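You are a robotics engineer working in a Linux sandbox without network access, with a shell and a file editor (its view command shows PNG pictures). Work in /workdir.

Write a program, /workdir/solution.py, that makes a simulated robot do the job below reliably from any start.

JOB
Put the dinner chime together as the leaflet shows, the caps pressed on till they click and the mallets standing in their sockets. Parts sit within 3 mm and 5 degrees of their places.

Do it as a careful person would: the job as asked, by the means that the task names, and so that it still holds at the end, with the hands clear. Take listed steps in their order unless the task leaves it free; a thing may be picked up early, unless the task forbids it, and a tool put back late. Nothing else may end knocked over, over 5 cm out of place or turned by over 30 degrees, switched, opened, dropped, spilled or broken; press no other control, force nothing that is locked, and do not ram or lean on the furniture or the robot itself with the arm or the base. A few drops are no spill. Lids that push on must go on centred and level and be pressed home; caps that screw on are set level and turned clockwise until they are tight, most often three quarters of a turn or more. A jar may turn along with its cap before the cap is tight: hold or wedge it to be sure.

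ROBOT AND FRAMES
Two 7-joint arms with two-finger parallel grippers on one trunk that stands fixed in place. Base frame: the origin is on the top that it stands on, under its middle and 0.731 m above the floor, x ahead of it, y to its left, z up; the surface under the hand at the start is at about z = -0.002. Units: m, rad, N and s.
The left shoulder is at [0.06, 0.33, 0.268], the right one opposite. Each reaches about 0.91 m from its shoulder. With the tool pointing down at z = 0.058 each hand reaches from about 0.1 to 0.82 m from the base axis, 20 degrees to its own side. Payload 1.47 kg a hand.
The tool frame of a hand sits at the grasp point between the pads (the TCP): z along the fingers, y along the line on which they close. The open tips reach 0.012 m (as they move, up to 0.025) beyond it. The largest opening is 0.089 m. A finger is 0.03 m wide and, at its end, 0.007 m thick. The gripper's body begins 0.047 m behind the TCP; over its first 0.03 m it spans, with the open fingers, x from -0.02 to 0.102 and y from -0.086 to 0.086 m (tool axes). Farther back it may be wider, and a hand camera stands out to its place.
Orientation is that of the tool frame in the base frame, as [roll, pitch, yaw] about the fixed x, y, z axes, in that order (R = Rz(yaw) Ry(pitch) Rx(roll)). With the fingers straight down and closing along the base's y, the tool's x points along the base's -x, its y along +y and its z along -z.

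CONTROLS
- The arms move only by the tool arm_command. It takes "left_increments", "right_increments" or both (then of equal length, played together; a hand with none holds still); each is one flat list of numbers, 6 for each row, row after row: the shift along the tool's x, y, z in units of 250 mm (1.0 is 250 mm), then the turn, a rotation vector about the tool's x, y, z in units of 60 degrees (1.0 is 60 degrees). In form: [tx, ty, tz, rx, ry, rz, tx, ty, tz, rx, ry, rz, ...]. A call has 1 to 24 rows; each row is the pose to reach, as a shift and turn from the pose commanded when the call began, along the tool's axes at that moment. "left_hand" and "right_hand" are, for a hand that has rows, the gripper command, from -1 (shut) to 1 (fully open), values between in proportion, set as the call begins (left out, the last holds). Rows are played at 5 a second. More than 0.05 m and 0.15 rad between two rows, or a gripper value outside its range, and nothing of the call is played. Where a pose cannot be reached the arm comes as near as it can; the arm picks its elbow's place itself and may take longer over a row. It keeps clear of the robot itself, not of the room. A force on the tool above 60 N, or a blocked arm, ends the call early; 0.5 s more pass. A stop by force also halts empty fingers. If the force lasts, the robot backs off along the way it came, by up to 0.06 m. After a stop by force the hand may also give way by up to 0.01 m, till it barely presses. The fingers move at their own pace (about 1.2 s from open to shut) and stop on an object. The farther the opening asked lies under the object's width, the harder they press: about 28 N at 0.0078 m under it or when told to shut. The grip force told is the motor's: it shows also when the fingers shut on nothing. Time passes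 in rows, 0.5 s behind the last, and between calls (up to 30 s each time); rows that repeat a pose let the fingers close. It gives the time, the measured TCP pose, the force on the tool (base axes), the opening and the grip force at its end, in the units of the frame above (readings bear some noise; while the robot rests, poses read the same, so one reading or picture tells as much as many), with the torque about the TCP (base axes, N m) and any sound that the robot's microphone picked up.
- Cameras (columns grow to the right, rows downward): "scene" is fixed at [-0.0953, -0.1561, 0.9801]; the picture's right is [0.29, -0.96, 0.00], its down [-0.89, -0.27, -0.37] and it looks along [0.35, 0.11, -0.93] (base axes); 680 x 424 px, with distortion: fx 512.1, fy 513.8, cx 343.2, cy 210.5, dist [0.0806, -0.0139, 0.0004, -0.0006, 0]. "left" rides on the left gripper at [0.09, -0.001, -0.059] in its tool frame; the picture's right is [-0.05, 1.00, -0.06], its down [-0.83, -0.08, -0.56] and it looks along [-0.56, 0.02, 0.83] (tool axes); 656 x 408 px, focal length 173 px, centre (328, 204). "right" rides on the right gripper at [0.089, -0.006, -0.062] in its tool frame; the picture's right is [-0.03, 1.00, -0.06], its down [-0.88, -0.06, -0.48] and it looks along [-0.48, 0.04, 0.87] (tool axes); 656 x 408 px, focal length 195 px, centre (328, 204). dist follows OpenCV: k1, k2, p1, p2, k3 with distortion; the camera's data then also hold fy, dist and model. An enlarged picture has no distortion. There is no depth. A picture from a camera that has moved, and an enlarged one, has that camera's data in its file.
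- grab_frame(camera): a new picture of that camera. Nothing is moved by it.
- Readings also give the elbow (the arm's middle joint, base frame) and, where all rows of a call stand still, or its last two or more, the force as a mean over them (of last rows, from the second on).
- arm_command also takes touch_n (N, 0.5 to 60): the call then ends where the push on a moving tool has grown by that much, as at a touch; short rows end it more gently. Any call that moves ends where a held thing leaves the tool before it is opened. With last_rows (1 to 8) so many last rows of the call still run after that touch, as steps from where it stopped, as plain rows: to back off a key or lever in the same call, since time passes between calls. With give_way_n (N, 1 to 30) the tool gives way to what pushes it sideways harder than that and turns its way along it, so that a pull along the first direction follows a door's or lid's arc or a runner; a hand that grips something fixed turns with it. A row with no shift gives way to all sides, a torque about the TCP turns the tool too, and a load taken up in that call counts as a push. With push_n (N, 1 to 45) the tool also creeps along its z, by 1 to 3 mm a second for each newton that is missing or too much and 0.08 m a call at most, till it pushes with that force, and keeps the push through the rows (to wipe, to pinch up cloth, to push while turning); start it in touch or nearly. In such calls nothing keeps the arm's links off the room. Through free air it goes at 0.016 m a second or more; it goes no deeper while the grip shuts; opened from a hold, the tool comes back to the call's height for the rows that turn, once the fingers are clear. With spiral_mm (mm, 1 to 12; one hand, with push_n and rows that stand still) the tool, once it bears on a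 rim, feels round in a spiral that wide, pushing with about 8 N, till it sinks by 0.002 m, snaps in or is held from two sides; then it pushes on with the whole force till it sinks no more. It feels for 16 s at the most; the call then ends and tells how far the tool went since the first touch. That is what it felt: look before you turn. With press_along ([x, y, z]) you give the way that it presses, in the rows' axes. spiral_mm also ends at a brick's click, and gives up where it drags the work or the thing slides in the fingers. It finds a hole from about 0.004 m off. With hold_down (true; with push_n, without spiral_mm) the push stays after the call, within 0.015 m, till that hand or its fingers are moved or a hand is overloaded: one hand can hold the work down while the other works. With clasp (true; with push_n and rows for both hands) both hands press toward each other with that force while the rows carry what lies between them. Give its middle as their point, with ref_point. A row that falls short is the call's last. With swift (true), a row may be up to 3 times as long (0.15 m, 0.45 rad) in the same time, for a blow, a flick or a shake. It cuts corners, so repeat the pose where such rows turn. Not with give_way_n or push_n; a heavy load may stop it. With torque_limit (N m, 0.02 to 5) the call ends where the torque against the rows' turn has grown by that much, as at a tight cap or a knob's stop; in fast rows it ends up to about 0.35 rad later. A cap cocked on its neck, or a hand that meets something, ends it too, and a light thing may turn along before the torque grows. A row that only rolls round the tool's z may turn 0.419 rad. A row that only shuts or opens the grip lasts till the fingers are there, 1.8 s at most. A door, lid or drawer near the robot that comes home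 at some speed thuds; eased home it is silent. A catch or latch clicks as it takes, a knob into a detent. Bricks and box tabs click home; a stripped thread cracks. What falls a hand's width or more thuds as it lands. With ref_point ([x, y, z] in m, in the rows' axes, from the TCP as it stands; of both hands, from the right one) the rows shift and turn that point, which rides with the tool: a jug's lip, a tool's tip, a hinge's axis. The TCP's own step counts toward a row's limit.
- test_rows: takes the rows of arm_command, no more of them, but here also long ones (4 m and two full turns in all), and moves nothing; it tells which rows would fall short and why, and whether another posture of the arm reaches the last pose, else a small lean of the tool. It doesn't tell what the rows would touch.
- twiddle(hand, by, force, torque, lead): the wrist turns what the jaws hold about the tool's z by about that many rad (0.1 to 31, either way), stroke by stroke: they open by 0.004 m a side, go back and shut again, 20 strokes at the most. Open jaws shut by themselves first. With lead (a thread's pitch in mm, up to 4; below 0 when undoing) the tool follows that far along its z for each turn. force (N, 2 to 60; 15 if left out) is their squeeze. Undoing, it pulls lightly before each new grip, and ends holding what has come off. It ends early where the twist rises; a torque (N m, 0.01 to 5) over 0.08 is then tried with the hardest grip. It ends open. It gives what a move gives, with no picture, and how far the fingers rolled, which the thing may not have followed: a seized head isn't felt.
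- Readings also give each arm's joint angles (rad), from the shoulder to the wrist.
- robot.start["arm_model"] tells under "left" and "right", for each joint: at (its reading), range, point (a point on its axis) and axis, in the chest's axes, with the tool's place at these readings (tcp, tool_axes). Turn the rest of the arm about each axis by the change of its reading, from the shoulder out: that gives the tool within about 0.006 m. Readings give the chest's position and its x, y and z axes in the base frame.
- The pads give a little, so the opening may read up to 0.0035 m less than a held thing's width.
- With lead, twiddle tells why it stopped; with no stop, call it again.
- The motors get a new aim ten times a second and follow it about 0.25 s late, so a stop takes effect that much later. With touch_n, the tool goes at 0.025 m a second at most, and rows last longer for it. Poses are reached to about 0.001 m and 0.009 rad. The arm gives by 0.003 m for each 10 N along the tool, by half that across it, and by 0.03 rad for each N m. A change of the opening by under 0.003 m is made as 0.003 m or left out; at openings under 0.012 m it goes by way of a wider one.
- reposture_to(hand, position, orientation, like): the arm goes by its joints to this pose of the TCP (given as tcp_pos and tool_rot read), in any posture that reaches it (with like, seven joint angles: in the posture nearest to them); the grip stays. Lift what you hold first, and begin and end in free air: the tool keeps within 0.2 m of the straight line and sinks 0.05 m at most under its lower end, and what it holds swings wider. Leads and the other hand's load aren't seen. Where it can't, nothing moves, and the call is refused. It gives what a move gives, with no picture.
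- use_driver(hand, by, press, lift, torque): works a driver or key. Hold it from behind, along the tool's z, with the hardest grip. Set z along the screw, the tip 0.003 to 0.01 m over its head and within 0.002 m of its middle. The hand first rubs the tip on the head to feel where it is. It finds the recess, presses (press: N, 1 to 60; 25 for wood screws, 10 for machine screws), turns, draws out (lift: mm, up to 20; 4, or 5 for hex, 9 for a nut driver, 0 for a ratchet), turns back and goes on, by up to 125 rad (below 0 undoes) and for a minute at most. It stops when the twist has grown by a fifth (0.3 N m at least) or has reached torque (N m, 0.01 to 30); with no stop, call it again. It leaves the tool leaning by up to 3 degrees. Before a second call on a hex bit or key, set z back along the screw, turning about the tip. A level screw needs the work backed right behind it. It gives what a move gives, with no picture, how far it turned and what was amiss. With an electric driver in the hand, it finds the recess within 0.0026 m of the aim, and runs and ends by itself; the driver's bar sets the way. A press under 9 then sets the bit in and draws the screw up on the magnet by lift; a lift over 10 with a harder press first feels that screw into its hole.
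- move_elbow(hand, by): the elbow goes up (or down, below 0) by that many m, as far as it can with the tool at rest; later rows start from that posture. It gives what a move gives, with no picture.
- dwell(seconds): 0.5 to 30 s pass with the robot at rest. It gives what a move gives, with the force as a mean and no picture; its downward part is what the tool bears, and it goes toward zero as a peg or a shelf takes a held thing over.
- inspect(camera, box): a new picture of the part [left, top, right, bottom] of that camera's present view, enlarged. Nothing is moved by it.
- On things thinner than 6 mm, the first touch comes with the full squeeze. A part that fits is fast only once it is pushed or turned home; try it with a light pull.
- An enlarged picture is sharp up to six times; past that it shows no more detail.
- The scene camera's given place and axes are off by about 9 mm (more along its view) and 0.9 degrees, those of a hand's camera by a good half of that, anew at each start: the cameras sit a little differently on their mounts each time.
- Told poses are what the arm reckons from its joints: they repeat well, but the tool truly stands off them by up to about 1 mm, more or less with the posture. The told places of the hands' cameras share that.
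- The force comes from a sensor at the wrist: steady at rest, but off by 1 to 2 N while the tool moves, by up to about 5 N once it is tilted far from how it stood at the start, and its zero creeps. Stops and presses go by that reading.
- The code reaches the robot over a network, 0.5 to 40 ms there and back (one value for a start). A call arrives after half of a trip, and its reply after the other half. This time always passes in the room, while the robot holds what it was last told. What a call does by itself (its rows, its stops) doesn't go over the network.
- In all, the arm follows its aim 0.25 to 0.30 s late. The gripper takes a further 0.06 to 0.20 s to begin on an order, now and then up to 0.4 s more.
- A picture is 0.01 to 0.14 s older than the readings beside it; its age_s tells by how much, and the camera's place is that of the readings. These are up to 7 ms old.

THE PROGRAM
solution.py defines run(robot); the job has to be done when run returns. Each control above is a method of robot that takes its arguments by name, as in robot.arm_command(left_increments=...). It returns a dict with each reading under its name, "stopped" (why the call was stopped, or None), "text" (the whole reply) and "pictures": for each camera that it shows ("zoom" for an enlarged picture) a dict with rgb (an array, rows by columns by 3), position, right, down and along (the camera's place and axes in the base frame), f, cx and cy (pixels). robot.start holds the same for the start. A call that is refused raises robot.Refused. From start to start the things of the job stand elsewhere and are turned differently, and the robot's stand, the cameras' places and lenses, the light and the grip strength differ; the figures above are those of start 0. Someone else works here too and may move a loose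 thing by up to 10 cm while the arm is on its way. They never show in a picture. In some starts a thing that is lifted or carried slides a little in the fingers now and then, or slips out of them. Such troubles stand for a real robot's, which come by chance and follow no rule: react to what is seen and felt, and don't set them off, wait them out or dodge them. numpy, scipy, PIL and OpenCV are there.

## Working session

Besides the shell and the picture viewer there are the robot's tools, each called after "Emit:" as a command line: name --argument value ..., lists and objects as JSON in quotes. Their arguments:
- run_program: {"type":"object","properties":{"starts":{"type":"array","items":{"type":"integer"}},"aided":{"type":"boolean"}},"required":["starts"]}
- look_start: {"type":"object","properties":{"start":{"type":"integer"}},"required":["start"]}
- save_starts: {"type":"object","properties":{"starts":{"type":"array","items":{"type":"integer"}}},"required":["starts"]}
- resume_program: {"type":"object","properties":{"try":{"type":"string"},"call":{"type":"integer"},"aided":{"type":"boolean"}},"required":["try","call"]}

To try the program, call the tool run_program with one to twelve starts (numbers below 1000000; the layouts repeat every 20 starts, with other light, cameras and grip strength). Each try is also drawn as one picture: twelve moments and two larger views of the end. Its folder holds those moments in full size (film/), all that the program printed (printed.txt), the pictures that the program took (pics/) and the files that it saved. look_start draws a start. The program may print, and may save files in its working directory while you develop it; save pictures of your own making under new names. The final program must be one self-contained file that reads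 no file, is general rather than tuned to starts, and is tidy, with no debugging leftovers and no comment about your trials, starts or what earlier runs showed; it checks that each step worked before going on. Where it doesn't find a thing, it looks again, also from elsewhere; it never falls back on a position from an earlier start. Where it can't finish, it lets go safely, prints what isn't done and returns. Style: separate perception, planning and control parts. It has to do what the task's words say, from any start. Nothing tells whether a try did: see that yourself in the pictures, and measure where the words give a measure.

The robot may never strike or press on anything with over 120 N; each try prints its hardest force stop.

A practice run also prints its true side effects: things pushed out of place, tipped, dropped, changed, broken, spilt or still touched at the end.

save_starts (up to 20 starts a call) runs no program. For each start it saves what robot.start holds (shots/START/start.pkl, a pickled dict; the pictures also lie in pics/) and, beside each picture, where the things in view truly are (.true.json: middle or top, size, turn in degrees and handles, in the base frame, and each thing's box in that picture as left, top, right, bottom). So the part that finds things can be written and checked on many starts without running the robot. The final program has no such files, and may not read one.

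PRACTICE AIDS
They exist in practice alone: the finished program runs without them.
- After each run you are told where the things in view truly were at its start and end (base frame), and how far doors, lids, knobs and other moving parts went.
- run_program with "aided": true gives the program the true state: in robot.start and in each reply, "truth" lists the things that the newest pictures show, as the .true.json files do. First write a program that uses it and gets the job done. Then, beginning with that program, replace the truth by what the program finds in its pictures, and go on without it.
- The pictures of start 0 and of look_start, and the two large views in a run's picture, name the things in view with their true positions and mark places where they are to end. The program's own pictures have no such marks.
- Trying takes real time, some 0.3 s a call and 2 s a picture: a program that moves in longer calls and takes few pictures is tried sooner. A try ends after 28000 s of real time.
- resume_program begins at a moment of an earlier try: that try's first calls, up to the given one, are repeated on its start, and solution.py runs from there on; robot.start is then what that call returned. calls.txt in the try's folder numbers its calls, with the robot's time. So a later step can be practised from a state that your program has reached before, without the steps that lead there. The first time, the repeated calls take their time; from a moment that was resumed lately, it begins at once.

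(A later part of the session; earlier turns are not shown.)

```bash
cd /workdir/dev && cat src/20_obstacles.py && sed -n 1,330p src/30_planning.py
```

```text
# =============================================================================
# Perception: what else stands about
# =============================================================================

def standing_things(views, table):
    """Points on the edges of whatever stands on the work top, where the views agree on them."""
    step = 4 * MM
    heights = table + np.arange(0, 0.34, 6 * MM)
    area = ((0.1, -0.75), (0.8, 0.7))
    shades = [cv2.GaussianBlur(np.log(view.image.mean(2) + 15), (0, 0), view.f / 300) for view in views]

    def mean(image):
        return cv2.blur(image, (7, 7))

    agreement = []
    for z in heights:
        grid = level_grid(*area, z, step)
        total, squares, count = 0, 0, 0
        for view, shade in zip(views, shades):
            flat, seen = view.sample(shade, grid)
            drop = view.eye.p[2] - z
            seen &= np.linalg.norm(grid[..., :2] - view.eye.p[:2], axis=-1) < 3.5 * drop
            seen = cv2.erode(seen.astype(np.uint8), np.ones((7, 7)))
            slope = np.dstack([cv2.Sobel(flat, cv2.CV_32F, *d) for d in ((1, 0), (0, 1))]) / 8
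            slope *= (seen / np.sqrt(mean((slope ** 2).sum(2)) + 0.012 ** 2))[..., None]
            total, squares, count = total + slope, squares + (slope ** 2).sum(2), count + seen.astype(np.float32)
        shared = ((total ** 2).sum(2) - squares) / np.maximum(count * (count - 1), 12)
        agreement.append(np.where(shared > 0.3, mean(shared), 0))
    agreement = np.array(agreement)
    layer, row, column = np.nonzero(agreement > 0.3)
    points = np.column_stack([grid[row, column, :2], heights[layer]])
    merit = agreement[layer, row, column]
    votes, chances = np.zeros((2, len(points)))
    for view in views:
        seen = view.shows(points)
        u, v = view.project(points[seen]).round().astype(int).T
        best = np.zeros(view.open.shape, np.float32)
        np.maximum.at(best, (v, u), merit[seen])
        chances += seen
        votes[seen] += merit[seen] > 0.9 * cv2.dilate(best, np.ones((5, 5)))[v, u]
    points = points[(votes >= 0.6 * chances) & (points[:, 2] > table + 0.03)]
    return points[cKDTree(points).query_ball_point(points, 0.02, return_length=True) >= 8]


def leaflet_sheet(points, table, width):
    """Points wherever the leaflet may be: on the leaning plane that holds most of the given points."""
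    normals = np.array([turn(UP * heading) @ turn(EY * lean) @ -EX for heading, lean
                        in product(np.arange(-30, 31, 2) * DEG, np.arange(16, 48, 2) * DEG)])
    tallies = np.array([gaussian_filter1d(np.histogram(points @ normal, 300, (-0.9, 0))[0] * 1.0, 1)
                        for normal in normals])
    best, shelf = np.unravel_index(tallies.argmax(), tallies.shape)
    normal, offset = normals[best], -0.9 + (shelf + 0.5) * 3 * MM
    across = unit(np.cross(UP, normal))
    upward = np.cross(normal, across)
    spots = np.sort(points[abs(points @ normal - offset) < 6 * MM] @ across)
    if len(spots) < 100:
        return NO_POINTS
    ends = np.arange(spots[0] - width, spots[-1], 5 * MM)
    held = np.searchsorted(spots, ends + width) - np.searchsorted(spots, ends)
    ends = ends[held > 0.97 * held.max()]
    foot = normal * offset + upward * (table - offset * normal[2]) / upward[2]
    sheet = level_grid((ends[0], 0), (ends[-1] + width, 0.86 * width), 0, 3 * MM).reshape(-1, 3)
    return Pose(foot, np.column_stack([across, upward, normal])).outer(sheet)


def clutter(views, table, box):
    """Points on the leaflet and on the other big things that stand round the work."""
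    points = standing_things(views, table)
    points = points[(abs(box.inner(points) / box.stretch)[:, :2] > np.add(BOX_HALF, 25)).any(1)]
    low = points[(points[:, 2] > table + 0.045) & (points[:, 2] < table + 0.15)]
    if len(low):
        tree = cKDTree(low)
        group = connected_components(tree.sparse_distance_matrix(tree, 0.012), directed=False)[1]
        low = low[np.bincount(group)[group] >= 50]
    return np.concatenate([leaflet_sheet(points, table, LEAFLET_WIDTH * MM * box.wide), low])


def tray_woodwork(views, area, box, parts):
    """Points on the pale wooden rims and rails of the trays, and on the taller rests beside mallets."""
    def near(points, part, margin):
        return np.isfinite(cKDTree(part.skin[:, :2]).query(points[:, :2], distance_upper_bound=margin)[0])

    def layer(height):
        grid = level_grid(*area, box.at((0, 0, height - BOX_HEIGHT))[2], 1.4 * MM)
        warmth = np.array([view.without([box]).tint_at('warm', grid) for view in views])
        return grid[((warmth > 0.08).sum(0) >= 2) & ~(warmth < 0.065).any(0)]

    rests = layer(20)
    wood = np.concatenate([layer(12.5)] + [rests[near(rests, part, 0.04)] for part in parts if part.kind == 'mallet'])
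    for part in (box, *parts):
        wood = wood[~near(wood, part, {'box': 0.015, 'mallet': 4 * MM}.get(part.kind, 1 * MM))]
    return wood


# =============================================================================
# Planning: what is known of the bench, and the room that it leaves
# =============================================================================

def hand_skin(width):
    """Points all over the hand, in the tool frame: those of the finger ends, and the others."""
    blocks = hand_blocks(width)
    return (np.concatenate([lattice(*block, 4 * MM) for block in blocks[:4]]),
            np.concatenate([lattice(*block, 10 * MM) for block in blocks[4:]]
                           + [lattice(*block, 16 * MM) for block in WRIST_BLOCKS]))


class Relief:
    """A map of heights, made of points on the things that stand on a floor."""
    CORNER, EXTENT = np.array([-0.3, -0.9]), np.array([1.3, 1.8])

    def __init__(self, points, floor, step):
        self.step = step
        self.heights = np.full(np.ceil(self.EXTENT / step).astype(int), floor, np.float32)
        np.maximum.at(self.heights.ravel(), self.cells(points), points[:, 2])
        self.grown = {}

    def cells(self, points):
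        index = ((points[..., :2] - self.CORNER) / self.step).astype(int)
        return np.ravel_multi_index(np.moveaxis(index, -1, 0), self.heights.shape, mode='clip')

    def depths(self, pose, skin, margins):
        """How deep a skin in this pose dips into the relief, widened by each of the margins."""
        points = pose.outer(skin)
        cells = self.cells(points)
        for margin in set(margins) - set(self.grown):
            size = 2 * round(margin / self.step) + 1
            disc = cv2.getStructuringElement(cv2.MORPH_ELLIPSE, (size, size))
            self.grown[margin] = cv2.dilate(self.heights, disc).ravel()
        return np.array([(self.grown[margin][cells] - points[:, 2]).max() for margin in margins])


class Room:
    """The room for the hand among the things that are known well, those known roughly and the robot's posts."""

    def __init__(self, things, rough, posts, floor):
        self.fine = Relief(things, floor, 1.5 * MM)
        self.coarse = Relief(things, floor, 4 * MM)
        self.rough = Relief(rough, -1, 5 * MM)
        self.posts = Relief(posts, -1, 5 * MM)

    def crowding(self, poses, width):
        """For each tool pose, a cost that grows as the hand comes nearer to things."""
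        fingers, rest = hand_skin(width)
        whole = np.concatenate([fingers[::4], rest])
        # For a relief and a skin: margins beside and above it in mm, and the costs of not keeping them.
        rules = [(self.fine, fingers, (0, 0, 1.5, 3, 6), (-4, 0, 0.2, 0.4, 0.9), (30, 100, 8, 3, 1)),
                 (self.coarse, rest, (0, 4, 8, 16, 28), (-15, 3, 6, 11, 20), (150, 100, 8, 3, 1)),
                 (self.rough, whole, (0, 0, 0, 10, 20, 35), (-25, -10, 0, 10, 20, 35), (130, 20, 30, 8, 4, 2)),
                 (self.posts, whole, (0, 15, 30), (0, 0, 0), (20, 4, 1))]
        costs = np.zeros(len(poses))
        for relief, skin, beside, above, weights in rules:
            depths = np.array([relief.depths(pose, skin, np.multiply(beside, MM)) for pose in poses])
            costs += np.clip((depths / MM + above) / 1.5, 0, 1) @ weights
        return costs

    def lift(self, poses, skin):
        """How much higher than through these poses a skin has to pass to be well clear of all."""
        return max(0, *(relief.depths(pose, skin, [margin])[0] + above for pose, (relief, margin, above)
                        in product(poses, ((self.coarse, 0.016, 0.012), (self.rough, 0.025, 0.03)))))


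class Bench:
    """All that has been seen on the work top, which seats are filled, and which way a mallet leans in its seat."""

    def __init__(self, feet):
        self.box = None
        self.loose = []
        self.filled = []
        self.leaning = {}
        self.woodwork = self.clutter = NO_POINTS
        disc = np.concatenate([compass(96) * radius for radius in np.arange(0, 0.056, 4 * MM)])
        self.posts = np.concatenate([disc + (x, y, 0.3) for x, y in feet])

    @property
    def table(self):
        return self.box.at((0, 0, -BOX_HEIGHT))[2]

    @property
    def covered(self):
        return [seat.kind for seat in self.filled if seat in BAR_SEATS]

    @property
    def seated(self):
        return [seat.part(self.box) for seat in self.filled]

    @property
    def parts(self):
        return [self.box, *self.seated, *self.loose]

    def loose_of(self, kind):
        return [part for part in self.loose if part.kind == kind]

    def may_be_loose(self, part):
        """Whether what looks like a part is neither in a seat already nor on the robot itself."""
        return (distance(self.posts[:, :2], part.mark[:2]).min() > 0.04
                and all(other.kind != part.kind or distance(part.mark, other.mark) > 0.01 for other in self.seated))

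    def room(self, taking=None):
        """The room for a hand that is to take this loose part, or none."""
        if self.box is None:
            return Room(NO_POINTS, NO_POINTS, self.posts, 0)
        things = np.concatenate([self.woodwork] + [part.skin for part in self.parts if part is not taking])
        return Room(things, self.clutter, self.posts, taking.skin[:, 2].min() if taking else self.table)


# =============================================================================
# Planning: the arm's joints and the ways between poses
# =============================================================================

def pointing(heading, tilt=0.0):
    """Tool axes: fingers down and camera facing `heading`, then tilted so that the camera rises."""
    return turn(UP * heading) @ np.diag([-1.0, 1.0, -1.0]) @ turn(EY * tilt)


class Linkage:
    """An arm's chain of joints, to foresee how it would stand at a tool pose."""

    def __init__(self, model, chest):
        self.at = np.array(model['at'])
        self.points, self.axes = chest.outer(model['point']), unit(np.array(model['axis']) @ chest.R.T)
        self.tool = chest.carrying(Pose(np.array(model['tcp']), np.transpose(model['tool_axes'])))
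        self.shoulder = self.points[0]
        self.wrist_sense = -np.sign(self.axes[6] @ self.tool.R[:, 2])
        self.wall = 0.6

    def forward(self, joints):
        """The tool's places, axes and Jacobians, and the wrist's places, at rows of joint angles."""
        R, shift = np.tile(np.eye(3), (len(joints), 1, 1)), np.zeros((len(joints), 3))
        hinges = []
        for point, axis, angles in zip(self.points, self.axes, (joints - self.at).T):
            hinges.append((R @ point + shift, R @ axis))
            R = R @ turn(angles[:, None] * axis)
            shift = hinges[-1][0] - R @ point
        tcp = R @ self.tool.p + shift
        columns = [np.hstack([np.cross(axis, tcp - point), axis]) for point, axis in hinges]
        return tcp, R @ self.tool.R, np.stack(columns, axis=-1), hinges[5][0]

    def postures(self, poses):
        """The joint angles, elbow up and a little out, at these tool poses, and by how much they miss them."""
        places, axes = np.array([pose.p for pose in poses]), np.array([pose.R for pose in poses])
        azimuth = bearing(places - 0.25 * axes[:, :, 2] - self.shoulder)
        joints = np.tile([0.85, -0.4, -0.7, 2.1, -0.25, 1.3, 0], (len(poses), 1))
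        joints[:, 0] += azimuth * self.axes[0, 2]
        joints[:, 6] = (bearing(axes[:, :, 0]) - azimuth) * self.wrist_sense
        for _ in range(25):
            tcp, R, slopes, _ = self.forward(joints)
            slopes[:, :, 2] = 0
            miss = np.hstack([places - tcp, turn_of(axes @ R.transpose(0, 2, 1))])
            back = slopes.transpose(0, 2, 1)
            step = (back @ np.linalg.solve(slopes @ back + 1e-4 * np.eye(6), miss[..., None]))[..., 0]
            joints += step / np.maximum(1, abs(step).max(1, keepdims=True) / 0.3)
        joints[:, 6] = wrapped(joints[:, 6])
        return joints, np.linalg.norm(miss, axis=1)

    def strain(self, poses, present):
        """For each tool pose, a cost that grows with the way there, toward the joints' limits, as the arm
        folds up, and as the wrist leaves the space over the bench or nears the trunk or the other arm."""
        joints, miss = self.postures(poses)
        low, high = (-2.6, -1.3, -1, 0.6, -1.4, 0.5, -2.45), (2.6, 1.3, 1, 2.9, 1.4, 2.4, 2.3)
        excess = abs(joints - np.clip(joints, low, high))
        tcp, R, _, wrist = self.forward(joints)
        wrist, flange = wrist[:, :2], (tcp - 0.28 * R[:, :, 2])[:, :2]
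        beyond = np.max([abs(wrist), abs(flange), tcp[:, :2] * (1, 0)], axis=0) - (self.wall - 0.07, 0.45)
        trespass = np.maximum(0, [*(1.5 * beyond.T), (joints[:, 3] - 3) / 2.5, 0.16 - distance(wrist, 0),
                                  0.24 - distance(wrist, self.shoulder[:2] * (1, -1)),
                                  -flange[:, 1] * np.sign(self.shoulder[1]) - 0.21])
        return (0.3 * abs(joints - present).sum(1) + 30 * (excess ** 2).sum(1)
                + ((trespass / 0.012) ** 2).sum(0) + 300 * (miss > 0.003))


def between(a, b, shift_step, turn_step):
    """Poses on the straight way from a to b, with b but without a."""
    spin = turn_of(b.R @ a.R.T)
    n = int(max(distance(a.p, b.p) / shift_step, np.linalg.norm(spin) / turn_step)) + 1
    return [Pose(a.p + (b.p - a.p) * k / n, turn(spin * k / n) @ a.R) for k in range(1, n + 1)]


def arc(linkage, start, joints, goal):
    """Poses from start to goal, round the shoulder, on which the wrist turns within its range."""
    def polar(pose):
        offset, lean = pose.p - linkage.shoulder, swing(-UP, pose.R[:, 2])
        return np.r_[bearing(offset), np.hypot(*offset[:2]), offset[2],
                     bearing(-lean.T @ pose.R[:, 0]), turn_of(lean)]

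    a, b = polar(start), polar(goal)
    wanted = (linkage.postures([goal])[0][0, 6] - joints[6]) * linkage.wrist_sense + b[0] - a[0]
    b[3] = a[3] + wanted + wrapped(b[3] - a[3] - wanted)
    change = abs(b - a)
    way = np.linalg.norm(change[:3] * (max(a[1], b[1]), 1, 1))
    n = int(max(way / 0.035, (change[3] + np.linalg.norm(change[4:])) / 0.13)) + 2
    return [Pose(linkage.shoulder + turn(UP * azimuth) @ (radius, 0, z), turn(lean) @ pointing(heading))
            for azimuth, radius, z, heading, *lean in np.linspace(a, b, n)]


def route(linkage, start, joints, goal, room, skin, height):
    """The way up, across and down from start to goal on which a skin clears all things.

    Between the heights of its ends, it crosses as near to `height` as it can.
    The poses at its corners come three times, as the arm would cut them otherwise.
    """
    top = np.median([start.p[2], goal.p[2], height])
    level = [pose.shifted(UP * (top - pose.p[2])) for pose in (start, goal)]
    across = arc(linkage, level[0], joints, level[1])
    lift = room.lift(across, skin)
    across = [pose.shifted(UP * lift) for pose in across]
    return across[:1] * 2 + across + across[-1:] * 2 + [goal]


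# =============================================================================
# Planning: where to look from, how to grip and how to put down
# =============================================================================

TIPPING_TILTS, TIPPING_ROLLS = (-8, 60), (-35, 35)


def vantage(camera, point, reach, heading, tilt, ahead=14, aside=0):
    """The tool pose from which the camera sees a point, `reach` away, so many degrees `ahead`
    and `aside` of the fingers' direction. Heading and tilt are in degrees too."""
    R = pointing(heading * DEG, tilt * DEG)
    ray = turn(-ahead * DEG * EY) @ turn(aside * DEG * EX) @ UP
    return Pose(point - R @ (ray * reach + camera.mount.p), R)


@dataclass(frozen=True, eq=False)
class Grip:
    """A tool pose that pinches a point, the fingers' opening on the way in, and a cost for being second best."""
    tool: Pose
    point: np.ndarray
    opening: float
    cost: float


def pinch(part, point, R, aside, sink, play, cost):
    """The grip that has a point `aside` of the pads' middle and their lower corners `sink` under it."""
    corner = PAD_HALF * abs(R[2, 0]) + aside * R[2, 0]
    depth = (sink - corner) / -R[2, 2]
    tool = Pose(point - R @ (aside, 0, finger_reach(part.girth) - depth), R)
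    return Grip(tool, point, part.girth + 2 * play, cost + max(0, 6 - play / MM))


def bar_grips(bar):
    """Across the bar, best near its middle, with the finger tips clear of what it lies on."""
    end = BAR_LENGTH[bar.kind] / 2
    places = (0, *np.outer((1, -1), (14, 30, 46, end - 18, end - 2)).ravel())
    for flip, tilt, along, share, play in product((0, np.pi), (0, -12, 15), places, (0.85, 0.7, 0.5), (6, 4, 2.5)):
        yield pinch(bar, bar.at((along, 0, 0)), bar.R @ pointing(flip, tilt * DEG), 0,
                    share * BAR_THICK * MM * bar.tall, play * MM,
                    abs(tilt) / 1.5 + abs(along) / 4 + 80 * (0.85 - share) ** 2)


def edge_grips(bar):
    """By the faces of a bar on edge. The fingers may lean less than it does, and then stand it up."""
    lean = turn_of(swing(UP, bar.R[:, 1]))
    places = (0, *np.outer((1, -1), (14, 28, 42)).ravel())
    for flip, share, along, sink, play in product((0, np.pi), (1, 0.6, 0.2), places, (10, 6, 3), (8, 5)):
        R = turn(share * lean) @ pointing(bearing(bar.R[:, 0]) + flip)
        yield pinch(bar, bar.at((along, BAR_WIDTH / 2 - 6, -BAR_THICK / 2)), R, 0, sink * MM, play * MM,
                    15 * (1 - share) * np.linalg.norm(lean) + abs(along) / 4 + 10 - sink + 2 * (8 - play))


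def cap_grips(cap):
    """Round a standing cap from above, with its rim left free.

    The pads' low corners serve where it stands in a gap, their high corners where the hand has to keep aloof.
    """
    holds = ((0, 0), (0, -8), (0, 8), (0, -12), (0, 12), (-15, 5), (-28, 8), (15, -5), (42, -12))
    holds = [(tilt, aside, sink + min(1.3, abs(tilt) / 22), 2 * (4 - sink))
             for (tilt, aside), sink in product(holds, (4, -0.5))]
    holds += [(tilt, aside, 6.2, 12) for tilt, aside in ((-22, -3), (-15, -11), (15, 11))]
    for heading, (tilt, aside, sink, cost), play in product(np.arange(0, 360, 15), holds, (7, 3)):
        yield pinch(cap, cap.p, pointing(heading * DEG, tilt * DEG), aside * MM, sink * MM * cap.tall, play * MM,
                    abs(tilt) / 8 + aside ** 2 / 20 + cost)


def tipping_grips(cap):
    """A cap that has to be tipped over, at the pads' edge that is lowest while the hand leans.

    The hand leans either as it takes the cap or as it puts it down. Taken by its end faces,
    or out of a gap with the pads' corners, a lying cap can at least be brought to a clear spot.
    """
    lying = abs(cap.R[2, 2]) < 0.7
    skews = (0, -12, 12, -90, 90, 180) if lying else range(0, 360, 15)
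    holds = {(0, -9): 0, (TIPPING_TILTS[0], -9): 2, (TIPPING_TILTS[1], -11): 0,
             (47, -11): 6, (47, -12.5): 6, (47, -14): 8, (30, -12): 25, (30, -13.5): 25}
    for skew, (tilt, aside), spare, play in product(skews, holds, (1.5, 3.5, 5), (7, 3)):
        heading = bearing(cap.R[:, 2] * (1 if tilt > 0 else -1)) + skew * DEG
        yield pinch(cap, cap.p, pointing(heading, tilt * DEG), aside * MM,
                    cap.p[2] - cap.skin[:, 2].min() - spare * MM, play * MM,
                    lying * min(abs(skew), 90) / 4 + 3 * (spare - 1.5) + holds[tilt, aside])


def mallet_grips(mallet):
    """By the shaft below the head, leaning over the head, so that a quarter turn stands it up."""
    to_head = mallet.R[:, 2]
    slope = swing(unit(to_head * (1, 1, 0)), to_head)
    leans = {40: 0, 50: 1, 32: 2, -28: 10, -15: 15}
    holds = ((9, 6), (7, 6), (7, 4), (5.5, 6), (5.5, 4))
    for tilt, roll, gap, (sink, play) in product(leans, (0, -10, 10, -20, 20), (36, 44, 52, 60, 70, 85), holds):
        R = turn(to_head * roll * DEG) @ slope @ pointing(bearing(to_head * np.sign(tilt)), tilt * DEG)
        yield pinch(mallet, mallet.mark - to_head * gap * MM, R, -8 * MM * np.sign(tilt), sink * MM,
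                    (play - abs(roll) / 10) * MM,
                    leans[tilt] + abs(roll) / 10 + ((gap - 52) / 12) ** 2 + 1.5 * (9 - sink))


def straddling_poses(mallet, lean):
    """Tool poses in which the fingers close on a standing mallet's head along the bearing `lean`, with their costs."""
    options = list(product((-90, 90), (0, -15, 15, -30, 30), (0, -15, 15, 30)))
    axes = [pointing(lean + (side + skew) * DEG, tilt * DEG) for side, skew, tilt in options]
    over_foot = mallet.mark - 0.5 * MM * turn(UP * lean)[:, 0]
    return [Pose(over_foot - 0.012 * R[:, 2], R) for R in axes], np.abs(options) @ (0, 0.2, 0.05)


def right_way_up(part):
    """Whether a part lies so that one grip can take it to its seat."""
    return part.R[2, 2] > 0.9 if part.kind == 'cap' else not part.on_edge


def grips(part):
    if part.kind == 'mallet':
        return list(mallet_grips(part))
    if part.kind == 'cap':
        return list(cap_grips(part) if right_way_up(part) else tipping_grips(part))
    return list(bar_grips(part) if right_way_up(part) else edge_grips(part))
```

```bash
cd /workdir/dev && sed -n 331,520p src/30_planning.py && sed -n 1,260p src/40_control.py
```

```text
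def likeness(poses, others):
    """For each tool pose, how many of the others it is much like."""
    corners = lattice((-0.015, -0.02, -0.03), (0.015, 0.02, 0.025), 1)
    apart = [[distance(pose.outer(corners), other.outer(corners)).mean() for other in others] for pose in poses]
    return np.exp(np.reshape(apart, (len(poses), len(others))) / -0.012).sum(1)


def tightness(options, part, room, failed):
    """For each grip, a cost that grows as the hand comes nearer to things and to tool poses that have failed,
    and where the shutting fingers would take something else along."""
    shut_fingers = hand_skin(part.girth + 2 * MM)[0]
    costs = 20 * likeness([grip.tool for grip in options], failed)
    costs += [15 * (room.fine.depths(grip.tool, shut_fingers, [0])[0] > -0.5 * MM) for grip in options]
    for opening in {grip.opening for grip in options}:
        some = [k for k, grip in enumerate(options) if grip.opening == opening]
        costs[some] += room.crowding([options[k].tool for k in some], opening)
    return costs


def grip_costs(options, tight, part, goals, room, linkage, joints):
    """What each grip costs in all, with putting the part down in the best of the poses `goals`."""
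    poses = [grip.tool for grip in options]
    costs = tight + [grip.cost for grip in options] + linkage.strain(poses, joints)
    if not goals:
        return costs
    onward = np.full(len(options), np.inf)
    for k in np.argsort(costs)[:120]:
        if costs[k] < min(costs + onward) + 5:
            ends = [tool_for(poses[k].seeing(part), goal) for goal in goals]
            onward[k] = min(200, *release_costs(ends, part, room, linkage, joints))
    return costs + np.minimum(onward, onward[np.isfinite(onward)].max() + 10)


@dataclass(frozen=True, eq=False)
class Nudge:
    """A stroke of the shut fingers, which either press on a part and drag it, or push it from behind."""
    tool: Pose
    shift: np.ndarray
    pressing: bool


def freeing_shifts(part, box, room):
    """Level shifts that a part has room for, the best first, each with a cost for how hard it then is to grip."""
    options = sorted((grip for grip in grips(part) if grip.opening > part.girth + 0.011), key=lambda grip: grip.cost)
    options = options[::len(options) // 90 + 1]
    middle, skin = part.skin.mean(0), part.inner(part.skin[::7])

    def caught(shift):
        return max(0, *(relief.depths(part.shifted(shift), skin, [0])[0]
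                        for relief in (room.fine, room.rough, room.posts)))

    lengthwise = {'cap': box.R[:, 0], 'mallet': part.R[:, 2]}.get(part.kind, part.R[:, 0])
    shifts = []
    for way in compass(12) @ turn(UP * bearing(lengthwise)).T:
        hindrance = 0
        for length in (8, 16, 25, 35, 50, 65, 80, 100):
            shift = way * length * MM
            hindrance = max(hindrance, caught(shift) - caught(0) - 1.5 * MM)
            if hindrance > 6 * MM:
                break
            falls = over_box(box, middle) and not over_box(box, middle + shift, 4 if part.kind == 'cap' else 20)
            costs = room.crowding([grip.tool.shifted(shift) for grip in options], part.girth + 0.012)
            costs += [grip.cost for grip in options]
            shifts.append((shift, np.sort(costs)[:3].mean() + length / 5 + 40 * falls + 15 * hindrance / MM))
    return sorted(shifts, key=lambda option: option[1])


def nudges(part, box, room, earlier):
    """Strokes that bring a part to where the fingers have room to grip it, and their costs.

    A bar is rather dragged; round parts are rather pushed, as they may roll out from under the fingers.
    """
    skin, middle, tips, rolls = part.skin, part.skin.mean(0), UP * finger_reach(0), part.kind not in BAR_LENGTH
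    options, costs = [], []
    for (shift, cost), heading in product(freeing_shifts(part, box, room)[:12], np.arange(0, 360, 30) * DEG):
        way = unit(shift)
        R = pointing(bearing(way) + heading)
        along, across = (skin - middle) @ way, (skin - middle) @ np.cross(UP, way)
        behind = along[abs(across) < 7 * MM].min() - abs(way @ R) @ (PAD_HALF, 7 * MM, 0) - 3 * MM
        starts = [(middle + way * behind + rise * MM * UP, False) for rise in (-1.5, 2.5)[:1 + rolls]
                  if abs(np.sin(2 * heading)) < 0.1]
        for offset in (0, R[:, 0], -R[:, 0]) if rolls else (0, way):
            place = middle + 8 * MM * offset
            top = skin[distance(skin[:, :2], place[:2]) < 0.012, 2].max()
            starts.append((np.append(place[:2], top), True))
        for place, pressing in starts:
            nudge = Nudge(Pose(place + tips, R), shift + 3 * MM * way * (not pressing), pressing)
            path = [nudge.tool.shifted(share * nudge.shift) for share in np.linspace(0, 1, 5)]
            second_best = pressing * distance(shift, 0) / MM if rolls else 5 * (not pressing)
            options.append(nudge)
            repeats = sum(other.pressing == pressing and unit(other.shift) @ way > 0.7 for other in earlier)
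            costs.append(cost + room.crowding(path, 0).max() + second_best + 15 * repeats)
    return options, costs + 15 * likeness(*([nudge.tool for nudge in some] for some in (options, earlier)))


def parking_poses(load, part, room, shoulder):
    """Tool poses that set a load down on clear spots near where it lay, turned toward the right way up,
    with their costs."""
    def askew(lean):
        rise = (pointing(0) @ turn(lean * DEG) @ load.R)[2, 2]
        return {'cap': 1 - rise, 'mallet': abs(rise)}.get(part.kind, 1 - abs(rise))

    floor = room.coarse.heights.min()
    spots = level_grid((0.12, -0.42), (0.5, 0.43), floor + 2 * MM, 0.02).reshape(-1, 3)
    spots = spots[distance(spots, part.p) < 0.24]
    aloof = 15 * distance(spots, part.p) + 200 * np.maximum(0, 0.23 - distance(spots[:, :2], shoulder[:2]))
    if right_way_up(part):
        leans = sorted(np.outer(range(-30, 61, 15), EY), key=askew)[:3]
    else:
        leans = np.outer(TIPPING_TILTS, EY) if part.kind == 'cap' else np.outer(TIPPING_ROLLS, EX)
    poses, costs = [], []
    for heading, lean in product(range(0, 360, 20), leans):
        R = pointing(heading * DEG) @ turn(lean * DEG)
        skin = load.skin[::37] @ R.T
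        foot = np.append(skin[:, :2].mean(0), skin[:, 2].min())
        for spot, cost in zip(spots, aloof + 60 * askew(lean)):
            depths = np.max([relief.depths(Pose(spot, np.eye(3)), (skin - foot) * (1, 1, 0), (0.012, 0.02, 0.028))
                             for relief in (room.coarse, room.rough, room.posts)], axis=0)
            poses.append(Pose(spot + 2 * MM * UP - foot, R))
            costs.append(cost + (depths > 0) @ (100, 5, 2) + 100 * (depths[0] > 0.016))
    best = np.argsort(costs)[:500]
    return [poses[k] for k in best], np.array(costs)[best]


def returning_poses(load, part, room):
    """Tool poses that put a load back about as it lay, with their costs."""
    shifts = level_grid((-0.06, -0.06), (0.07, 0.07), 0, 0.03).reshape(-1, 3)
    shifts = np.concatenate([shifts, shifts + 0.012 * UP])
    skin = part.inner(part.skin[::7])
    overlaps = np.array([[relief.depths(part.shifted(shift), skin, [0])[0] for relief in (room.fine, room.rough)]
                         for shift in shifts]).max(1)
    return ([tool_for(load, part.shifted(shift)) for shift in shifts],
            abs(shifts) @ (200, 200, 2000) + 3 * np.clip(overlaps / MM, 0, 30))


def release_opening(part):
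    """An opening that frees a part, and lets a mallet's head pass."""
    return part.girth + {'cap': 0.012, 'mallet': 0.030}.get(part.kind, 0.008)


def retreat(tool, part):
    """The poses by which the hand leaves a part that it has put down."""
    return [tool.shifted(-tool.R[:, 2] * way) for way in (0.012, 0.045 if part.kind == 'mallet' else 0.03)]


def release_costs(poses, part, room, linkage, joints):
    """For each tool pose, the cost of letting go of a part there and drawing back."""
    both = [*poses, *(retreat(pose, part)[-1] for pose in poses)]
    return (room.crowding(both, release_opening(part)) + linkage.strain(both, joints)).reshape(2, -1).max(0)


def tool_for(load, goal):
    """The tool pose that brings a load, given in the tool frame, to the pose `goal`."""
    return goal.carrying(load.seeing(Pose(np.zeros(3), np.eye(3))))


def seatings(seat, box):
    """The poses that a part may have in its seat."""
    return [seat.part(box, spin * DEG) for spin in range(0, 360, 180 if seat in BAR_SEATS else 20)]


def nearest_seating(seat, box, part):
    """The pose in its seat to which a part comes by the least turn."""
    level = swing(part.R[:, 2], box.R[:, 2]) @ part.R
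    spin = bearing(seat.part(box).R.T @ level[:, 0])
    return seat.part(box, np.round(spin / np.pi) * np.pi if seat in BAR_SEATS else spin)


def settled_in_grip(part, point, tool):
    """A part in the tool frame, after the pads have centred it at this point and squared it."""
    load, point = tool.seeing(part), tool.inner(point)
    if part.kind in BAR_LENGTH:
        across = load.R[:, 2 if part.on_edge else 1]
        square = swing(across, EY * np.sign(across[1]))
    else:
        square = swing(load.R[:, 2], unit(load.R[:, 2] * (1, 0, 1)))
    return Pose(point * (1, 0, 1), square).carrying(load.shifted(-point))


# =============================================================================
# Control: one arm
# =============================================================================

class Setback(Exception):
    """A step has not worked out; another go at it may."""


class Slip(Setback):
    """A part has left the fingers."""


class Cramp(Setback):
    """An arm cannot go on in the posture that it has come into."""


class Arm:
    """Moves one arm, keeps its readings and takes its camera's pictures."""

    def __init__(self, robot, side):
        self.robot, self.side = robot, side
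        self.outward = 1 if side == 'left' else -1
        self.clicked = self.cramped = False
        self.load = self.pinch = None
        self.take(robot.start)
        self.aim = self.tool
        self.camera = Camera(robot.start['pictures'][side], self.tool)
        chest = Pose(np.array(robot.start['chest position']), np.transpose(robot.start['chest axes']))
        self.linkage = Linkage(robot.start['arm_model'][side], chest)
        self.rest = Pose(self.linkage.shoulder + (0.26, 0.07 * self.outward, 0.04),
                         pointing(70 * DEG * self.outward))

    def take(self, reply):
        def reading(name):
            return np.array(reply[f'{self.side}_{name}'], float)

        self.tool = Pose(reading('tcp_pos'), Rotation.from_euler('xyz', reading('tool_rot')).as_matrix())
        self.width, self.joints = float(reading('width')), reading('joint angles')
        self.force, self.elbow = reading('contact_force'), reading('elbow')
        self.clicked |= any(sound in str(reply.get('heard')) for sound in ('snap', 'click'))

    def rows(self, poses):
        """These poses as the rows of a call."""
        rows = [np.zeros(6)]
        for pose in map(self.aim.seeing, poses):
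            spin = turn_of(pose.R)
            spin = min((spin, spin - 2 * np.pi * unit(spin)), key=lambda s: distance(s, rows[-1][3:] * 60 * DEG))
            rows.append(np.r_[pose.p / 0.25, spin / (60 * DEG)])
        return {f'{self.side}_increments': np.ravel(rows[1:]).tolist()}

    def reaches(self, poses):
        some = [poses[k] for k in np.unique(np.linspace(0, len(poses) - 1, 24).round().astype(int))]
        try:
            return 'every row is in reach' in self.robot.test_rows(**self.rows(some))['text']
        except self.robot.Refused:
            return False

    def play(self, poses, **options):
        """Plays the rows that lead through these poses and comes to rest; False if it is stopped."""
        steps = [step for a, b in zip([self.aim] + poses, poses) for step in between(a, b, 0.04, 0.14)]
        steps += steps[-1:] * 2
        for k in range(0, len(steps), 20):
            reply = self.robot.arm_command(**self.rows(steps[k:k + 20]), **options)
            self.take(reply)
            if reply['stopped']:
                self.aim = self.tool
                return False
            if 'out of reach' in reply['text']:
                self.aim, self.cramped = self.tool, True
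                raise Cramp(f'the {self.side} arm did not get to its pose')
            self.aim = steps[k:k + 20][-1]
        return True

    def move(self, *poses):
        """Goes through free air, and keeps what it takes to be commanded in step with the readings."""
        for _ in range(3):
            arrived = self.play(list(poses))
            self.check_load()
            if not arrived:
                raise Setback(f'the {self.side} arm was stopped on its way')
            shift, spin = self.tool.p - self.aim.p, turn_of(self.tool.R @ self.aim.R.T)
            if np.linalg.norm(shift) < 2 * MM and np.linalg.norm(spin) < 0.015:
                self.aim = Pose(self.aim.p + 0.3 * shift, turn(0.3 * spin) @ self.aim.R)
                return
            self.aim, poses = self.tool, poses[-1:]
        raise Setback(f'the {self.side} arm does not hold its pose')

    def feel(self, shift, force, pace=2 * MM):
        """Goes straight on by `shift`, `pace` a row, or till it meets this force; True if it met it."""
        start, way = self.aim, unit(shift)
        met = not self.play(between(start, start.shifted(shift), pace, 1), touch_n=force)
        if met:
            self.aim = start.shifted(way * ((self.tool.p - start.p) @ way))
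        return met

    def open_to(self, opening):
        if abs(opening - self.width) > 1 * MM:
            self.play([self.aim], **{f'{self.side}_hand': float(2 * opening / MAX_OPENING - 1)})

    def holds(self, part):
        return abs(self.width - part.girth + 1 * MM) < 3 * MM

    def check_load(self):
        if self.load and not self.holds(self.load):
            self.load = None
            raise Slip('it has slipped out of the fingers')

    def look(self, points=None, margin=0.0):
        """A new view; one enlarged to these points and a margin round them, if any are given."""
        if points is None:
            picture = self.robot.grab_frame(camera=self.side)['pictures'][self.side]
        else:
            points = np.concatenate([np.reshape(points, (-1, 3)) + margin * way for way in (*compass(4), UP, -UP)])
            box = self.camera.window(self.tool, points)
            picture = self.robot.inspect(camera=self.side, box=box)['pictures']['zoom']
        return View(picture, self.camera, self.tool, self.width)

    def skin(self):
        """Points all over the hand and its load, in the tool frame."""
        return np.concatenate([*hand_skin(self.width), self.load.skin[::7] if self.load else NO_POINTS])

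    def route_to(self, goal, room, height=np.inf):
        return route(self.linkage, self.aim, self.joints, goal, room, self.skin(), height)

    def cheapest(self, ways, costs, room, limit):
        """The index of the cheapest short way in reach, with the route to its start; None if it is over the limit."""
        for _ in range(30):
            index = np.argmin(costs)
            if costs[index] > limit:
                break
            for height in (np.inf, 0.1):
                way_there = self.route_to(ways[index][0], room, height)
                if self.reaches(way_there + ways[index][1:]):
                    return index, way_there
            costs = costs + 300 * likeness([way[-1] for way in ways], ways[index][-1:]) ** 8
        return None

    def choose(self, ways, costs, room):
        """The cheapest way in reach. Where the present posture bars the good ones, the arm starts afresh from rest."""
        found = self.cheapest(ways, costs, room, min(*costs, 225) + 25)
        if not found and not self.resting:
            self.cramped = True
            self.retire(room)
        found = found or self.cheapest(ways, costs, room, 250)
        if not found:
            raise Setback(f'the {self.side} arm finds no pose in reach')
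        return found

    def raise_elbow(self):
        """Brings the elbow back up if it has sagged toward what may stand beside the bench."""
        if self.elbow[2] < self.linkage.shoulder[2] + 0.18 and abs(self.joints[2]) > 0.5:
            self.take(self.robot.move_elbow(hand=self.side, by=0.2))

    @property
    def resting(self):
        return distance(self.aim.p, self.rest.p) < 0.01

    @property
    def twisted(self):
        """Whether the arm has wound itself up toward the end of its range."""
        return self.cramped or abs(self.joints[2]) > 2

    def retire(self, room):
        """Goes to rest; by the joints from as high as it gets, where the straight way is out of reach."""
        way = self.route_to(self.rest, room)
        with suppress(Cramp):
            self.move(*way[:None if self.reaches(way) else 1])
        if self.twisted or not self.resting:
            self.unwind()
        self.raise_elbow()

    def unwind(self):
        """Takes up the resting pose with the elbow up and the wrist within its range."""
        position = [float(x) for x in self.rest.p]
        orientation = Rotation.from_matrix(self.rest.R).as_euler('xyz').tolist()
        like = self.linkage.postures([self.rest])[0][0].tolist()
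        self.take(self.robot.reposture_to(hand=self.side, position=position, orientation=orientation, like=like))
        self.aim, self.cramped = self.tool, False


# =============================================================================
# Control: looking about
# =============================================================================

# Views of the box for calibration: the arguments of vantage, with headings to the arm's own side.
CALIBRATION_VIEWS = ((0.28, 15, 10, 14, -30), (0.28, 15, 10, 14, 30), (0.25, 50, -20, 12, 0), (0.21, 85, 30, 28, 0),
                     (0.26, 110, -5, 38, 0), (0.20, 140, 8, 16, 0), (0.28, 175, 5, 14, -30), (0.28, 175, 5, 14, 30))
# Stations for surveying an arm's side: the place looked at (x, y to that side) and the heading.
MIDDLE_STATIONS = ((0.22, 0.0, 10), (0.30, -0.10, 70), (0.38, 0.0, 170))
SIDE_STATIONS = ((0.30, 0.17, 140), (0.35, 0.33, 95), (0.24, 0.29, 55))
END_STATIONS = ((0.30, 0.40, 5), (0.37, 0.30, -20))
# The middles of the patches in which a missing part is sought, from the left to the right.
SEARCH_PLACES = np.array([(x, y, 0) for y in (0.36, 0.12, -0.12, -0.36) for x in (0.36, 0.2)])


class Scout:
    """Takes the cameras where they are needed, and keeps the bench up to date."""

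    def __init__(self, arms, bench):
        self.arms, self.bench = arms, bench
        self.wide_views = []
        self.fruitless_headings = []
        self.searches = 0

    def call(self, arm):
        """Gets this arm, or none, ready for work, and sends the others to rest."""
        for other in self.arms:
            if other is not arm and not other.resting:
                other.retire(self.bench.room())
        if arm and arm.twisted:
            arm.retire(self.bench.room())
        return arm

    def arm_at(self, point):
        return self.call(min(self.arms, key=lambda arm: distance(arm.linkage.shoulder, point)))

    def tour(self, arm, poses):
        """Takes the arm to each of these poses that is in its reach, and yields there."""
        self.call(arm)
        room = self.bench.room()
        for pose in poses:
            way = arm.route_to(pose, room)
            if arm.reaches(way):
                arm.move(*way)
                yield pose

    def stations(self, arm, stations):
        return self.tour(arm, [vantage(arm.camera, np.array([x, y * arm.outward, 0]), 0.33,
                                       heading * arm.outward, 16, 20) for x, y, heading in stations])

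    def views_of(self, arm, points, margin, reach):
        """Three enlarged views of these points from above, a hand's breadth apart."""
        room, middle = self.bench.room(), (points.min(0) + points.max(0)) / 2
        ways, costs = [], []
        for heading, tilt, more in product(range(0, 360, 20), (14, 0, -20), (0, 0.06)):
            pose = vantage(arm.camera, middle, reach + more, heading, tilt, 12)
            corners = np.array([(0, 0.3, 0), (-0.35, 0, 0), (0, -0.3, 0)]) @ turn(UP * heading * DEG).T
            ways.append([pose.shifted(corner * (reach + more)) for corner in corners])
            tried = sum(abs(wrapped(heading * DEG - other)) < 30 * DEG for other in self.fruitless_headings[-2:])
            costs.append((14 - tilt) / 8 + 40 * more + 3 * tried)
        for poses in zip(*ways):
            costs = costs + room.crowding(poses, arm.width) + arm.linkage.strain(poses, arm.joints) / 2
        index, way_there = arm.choose(ways, costs, room)
        arm.move(*way_there)
        arm.raise_elbow()
        views = [arm.look(points, margin)]
        for pose in ways[index][1:]:
            arm.move(pose)
            views.append(arm.look(points, margin))
        return views

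    def get_bearings(self):
        """Calibrates the cameras on the box, and finds the parts and what stands round them."""
        self.wide_views = []
        for arm in self.arms:
            arm.camera.balance(arm.look())
        self.seek_box()
        self.calibrate()
        for arm in reversed(self.arms):
            self.survey(arm)
```

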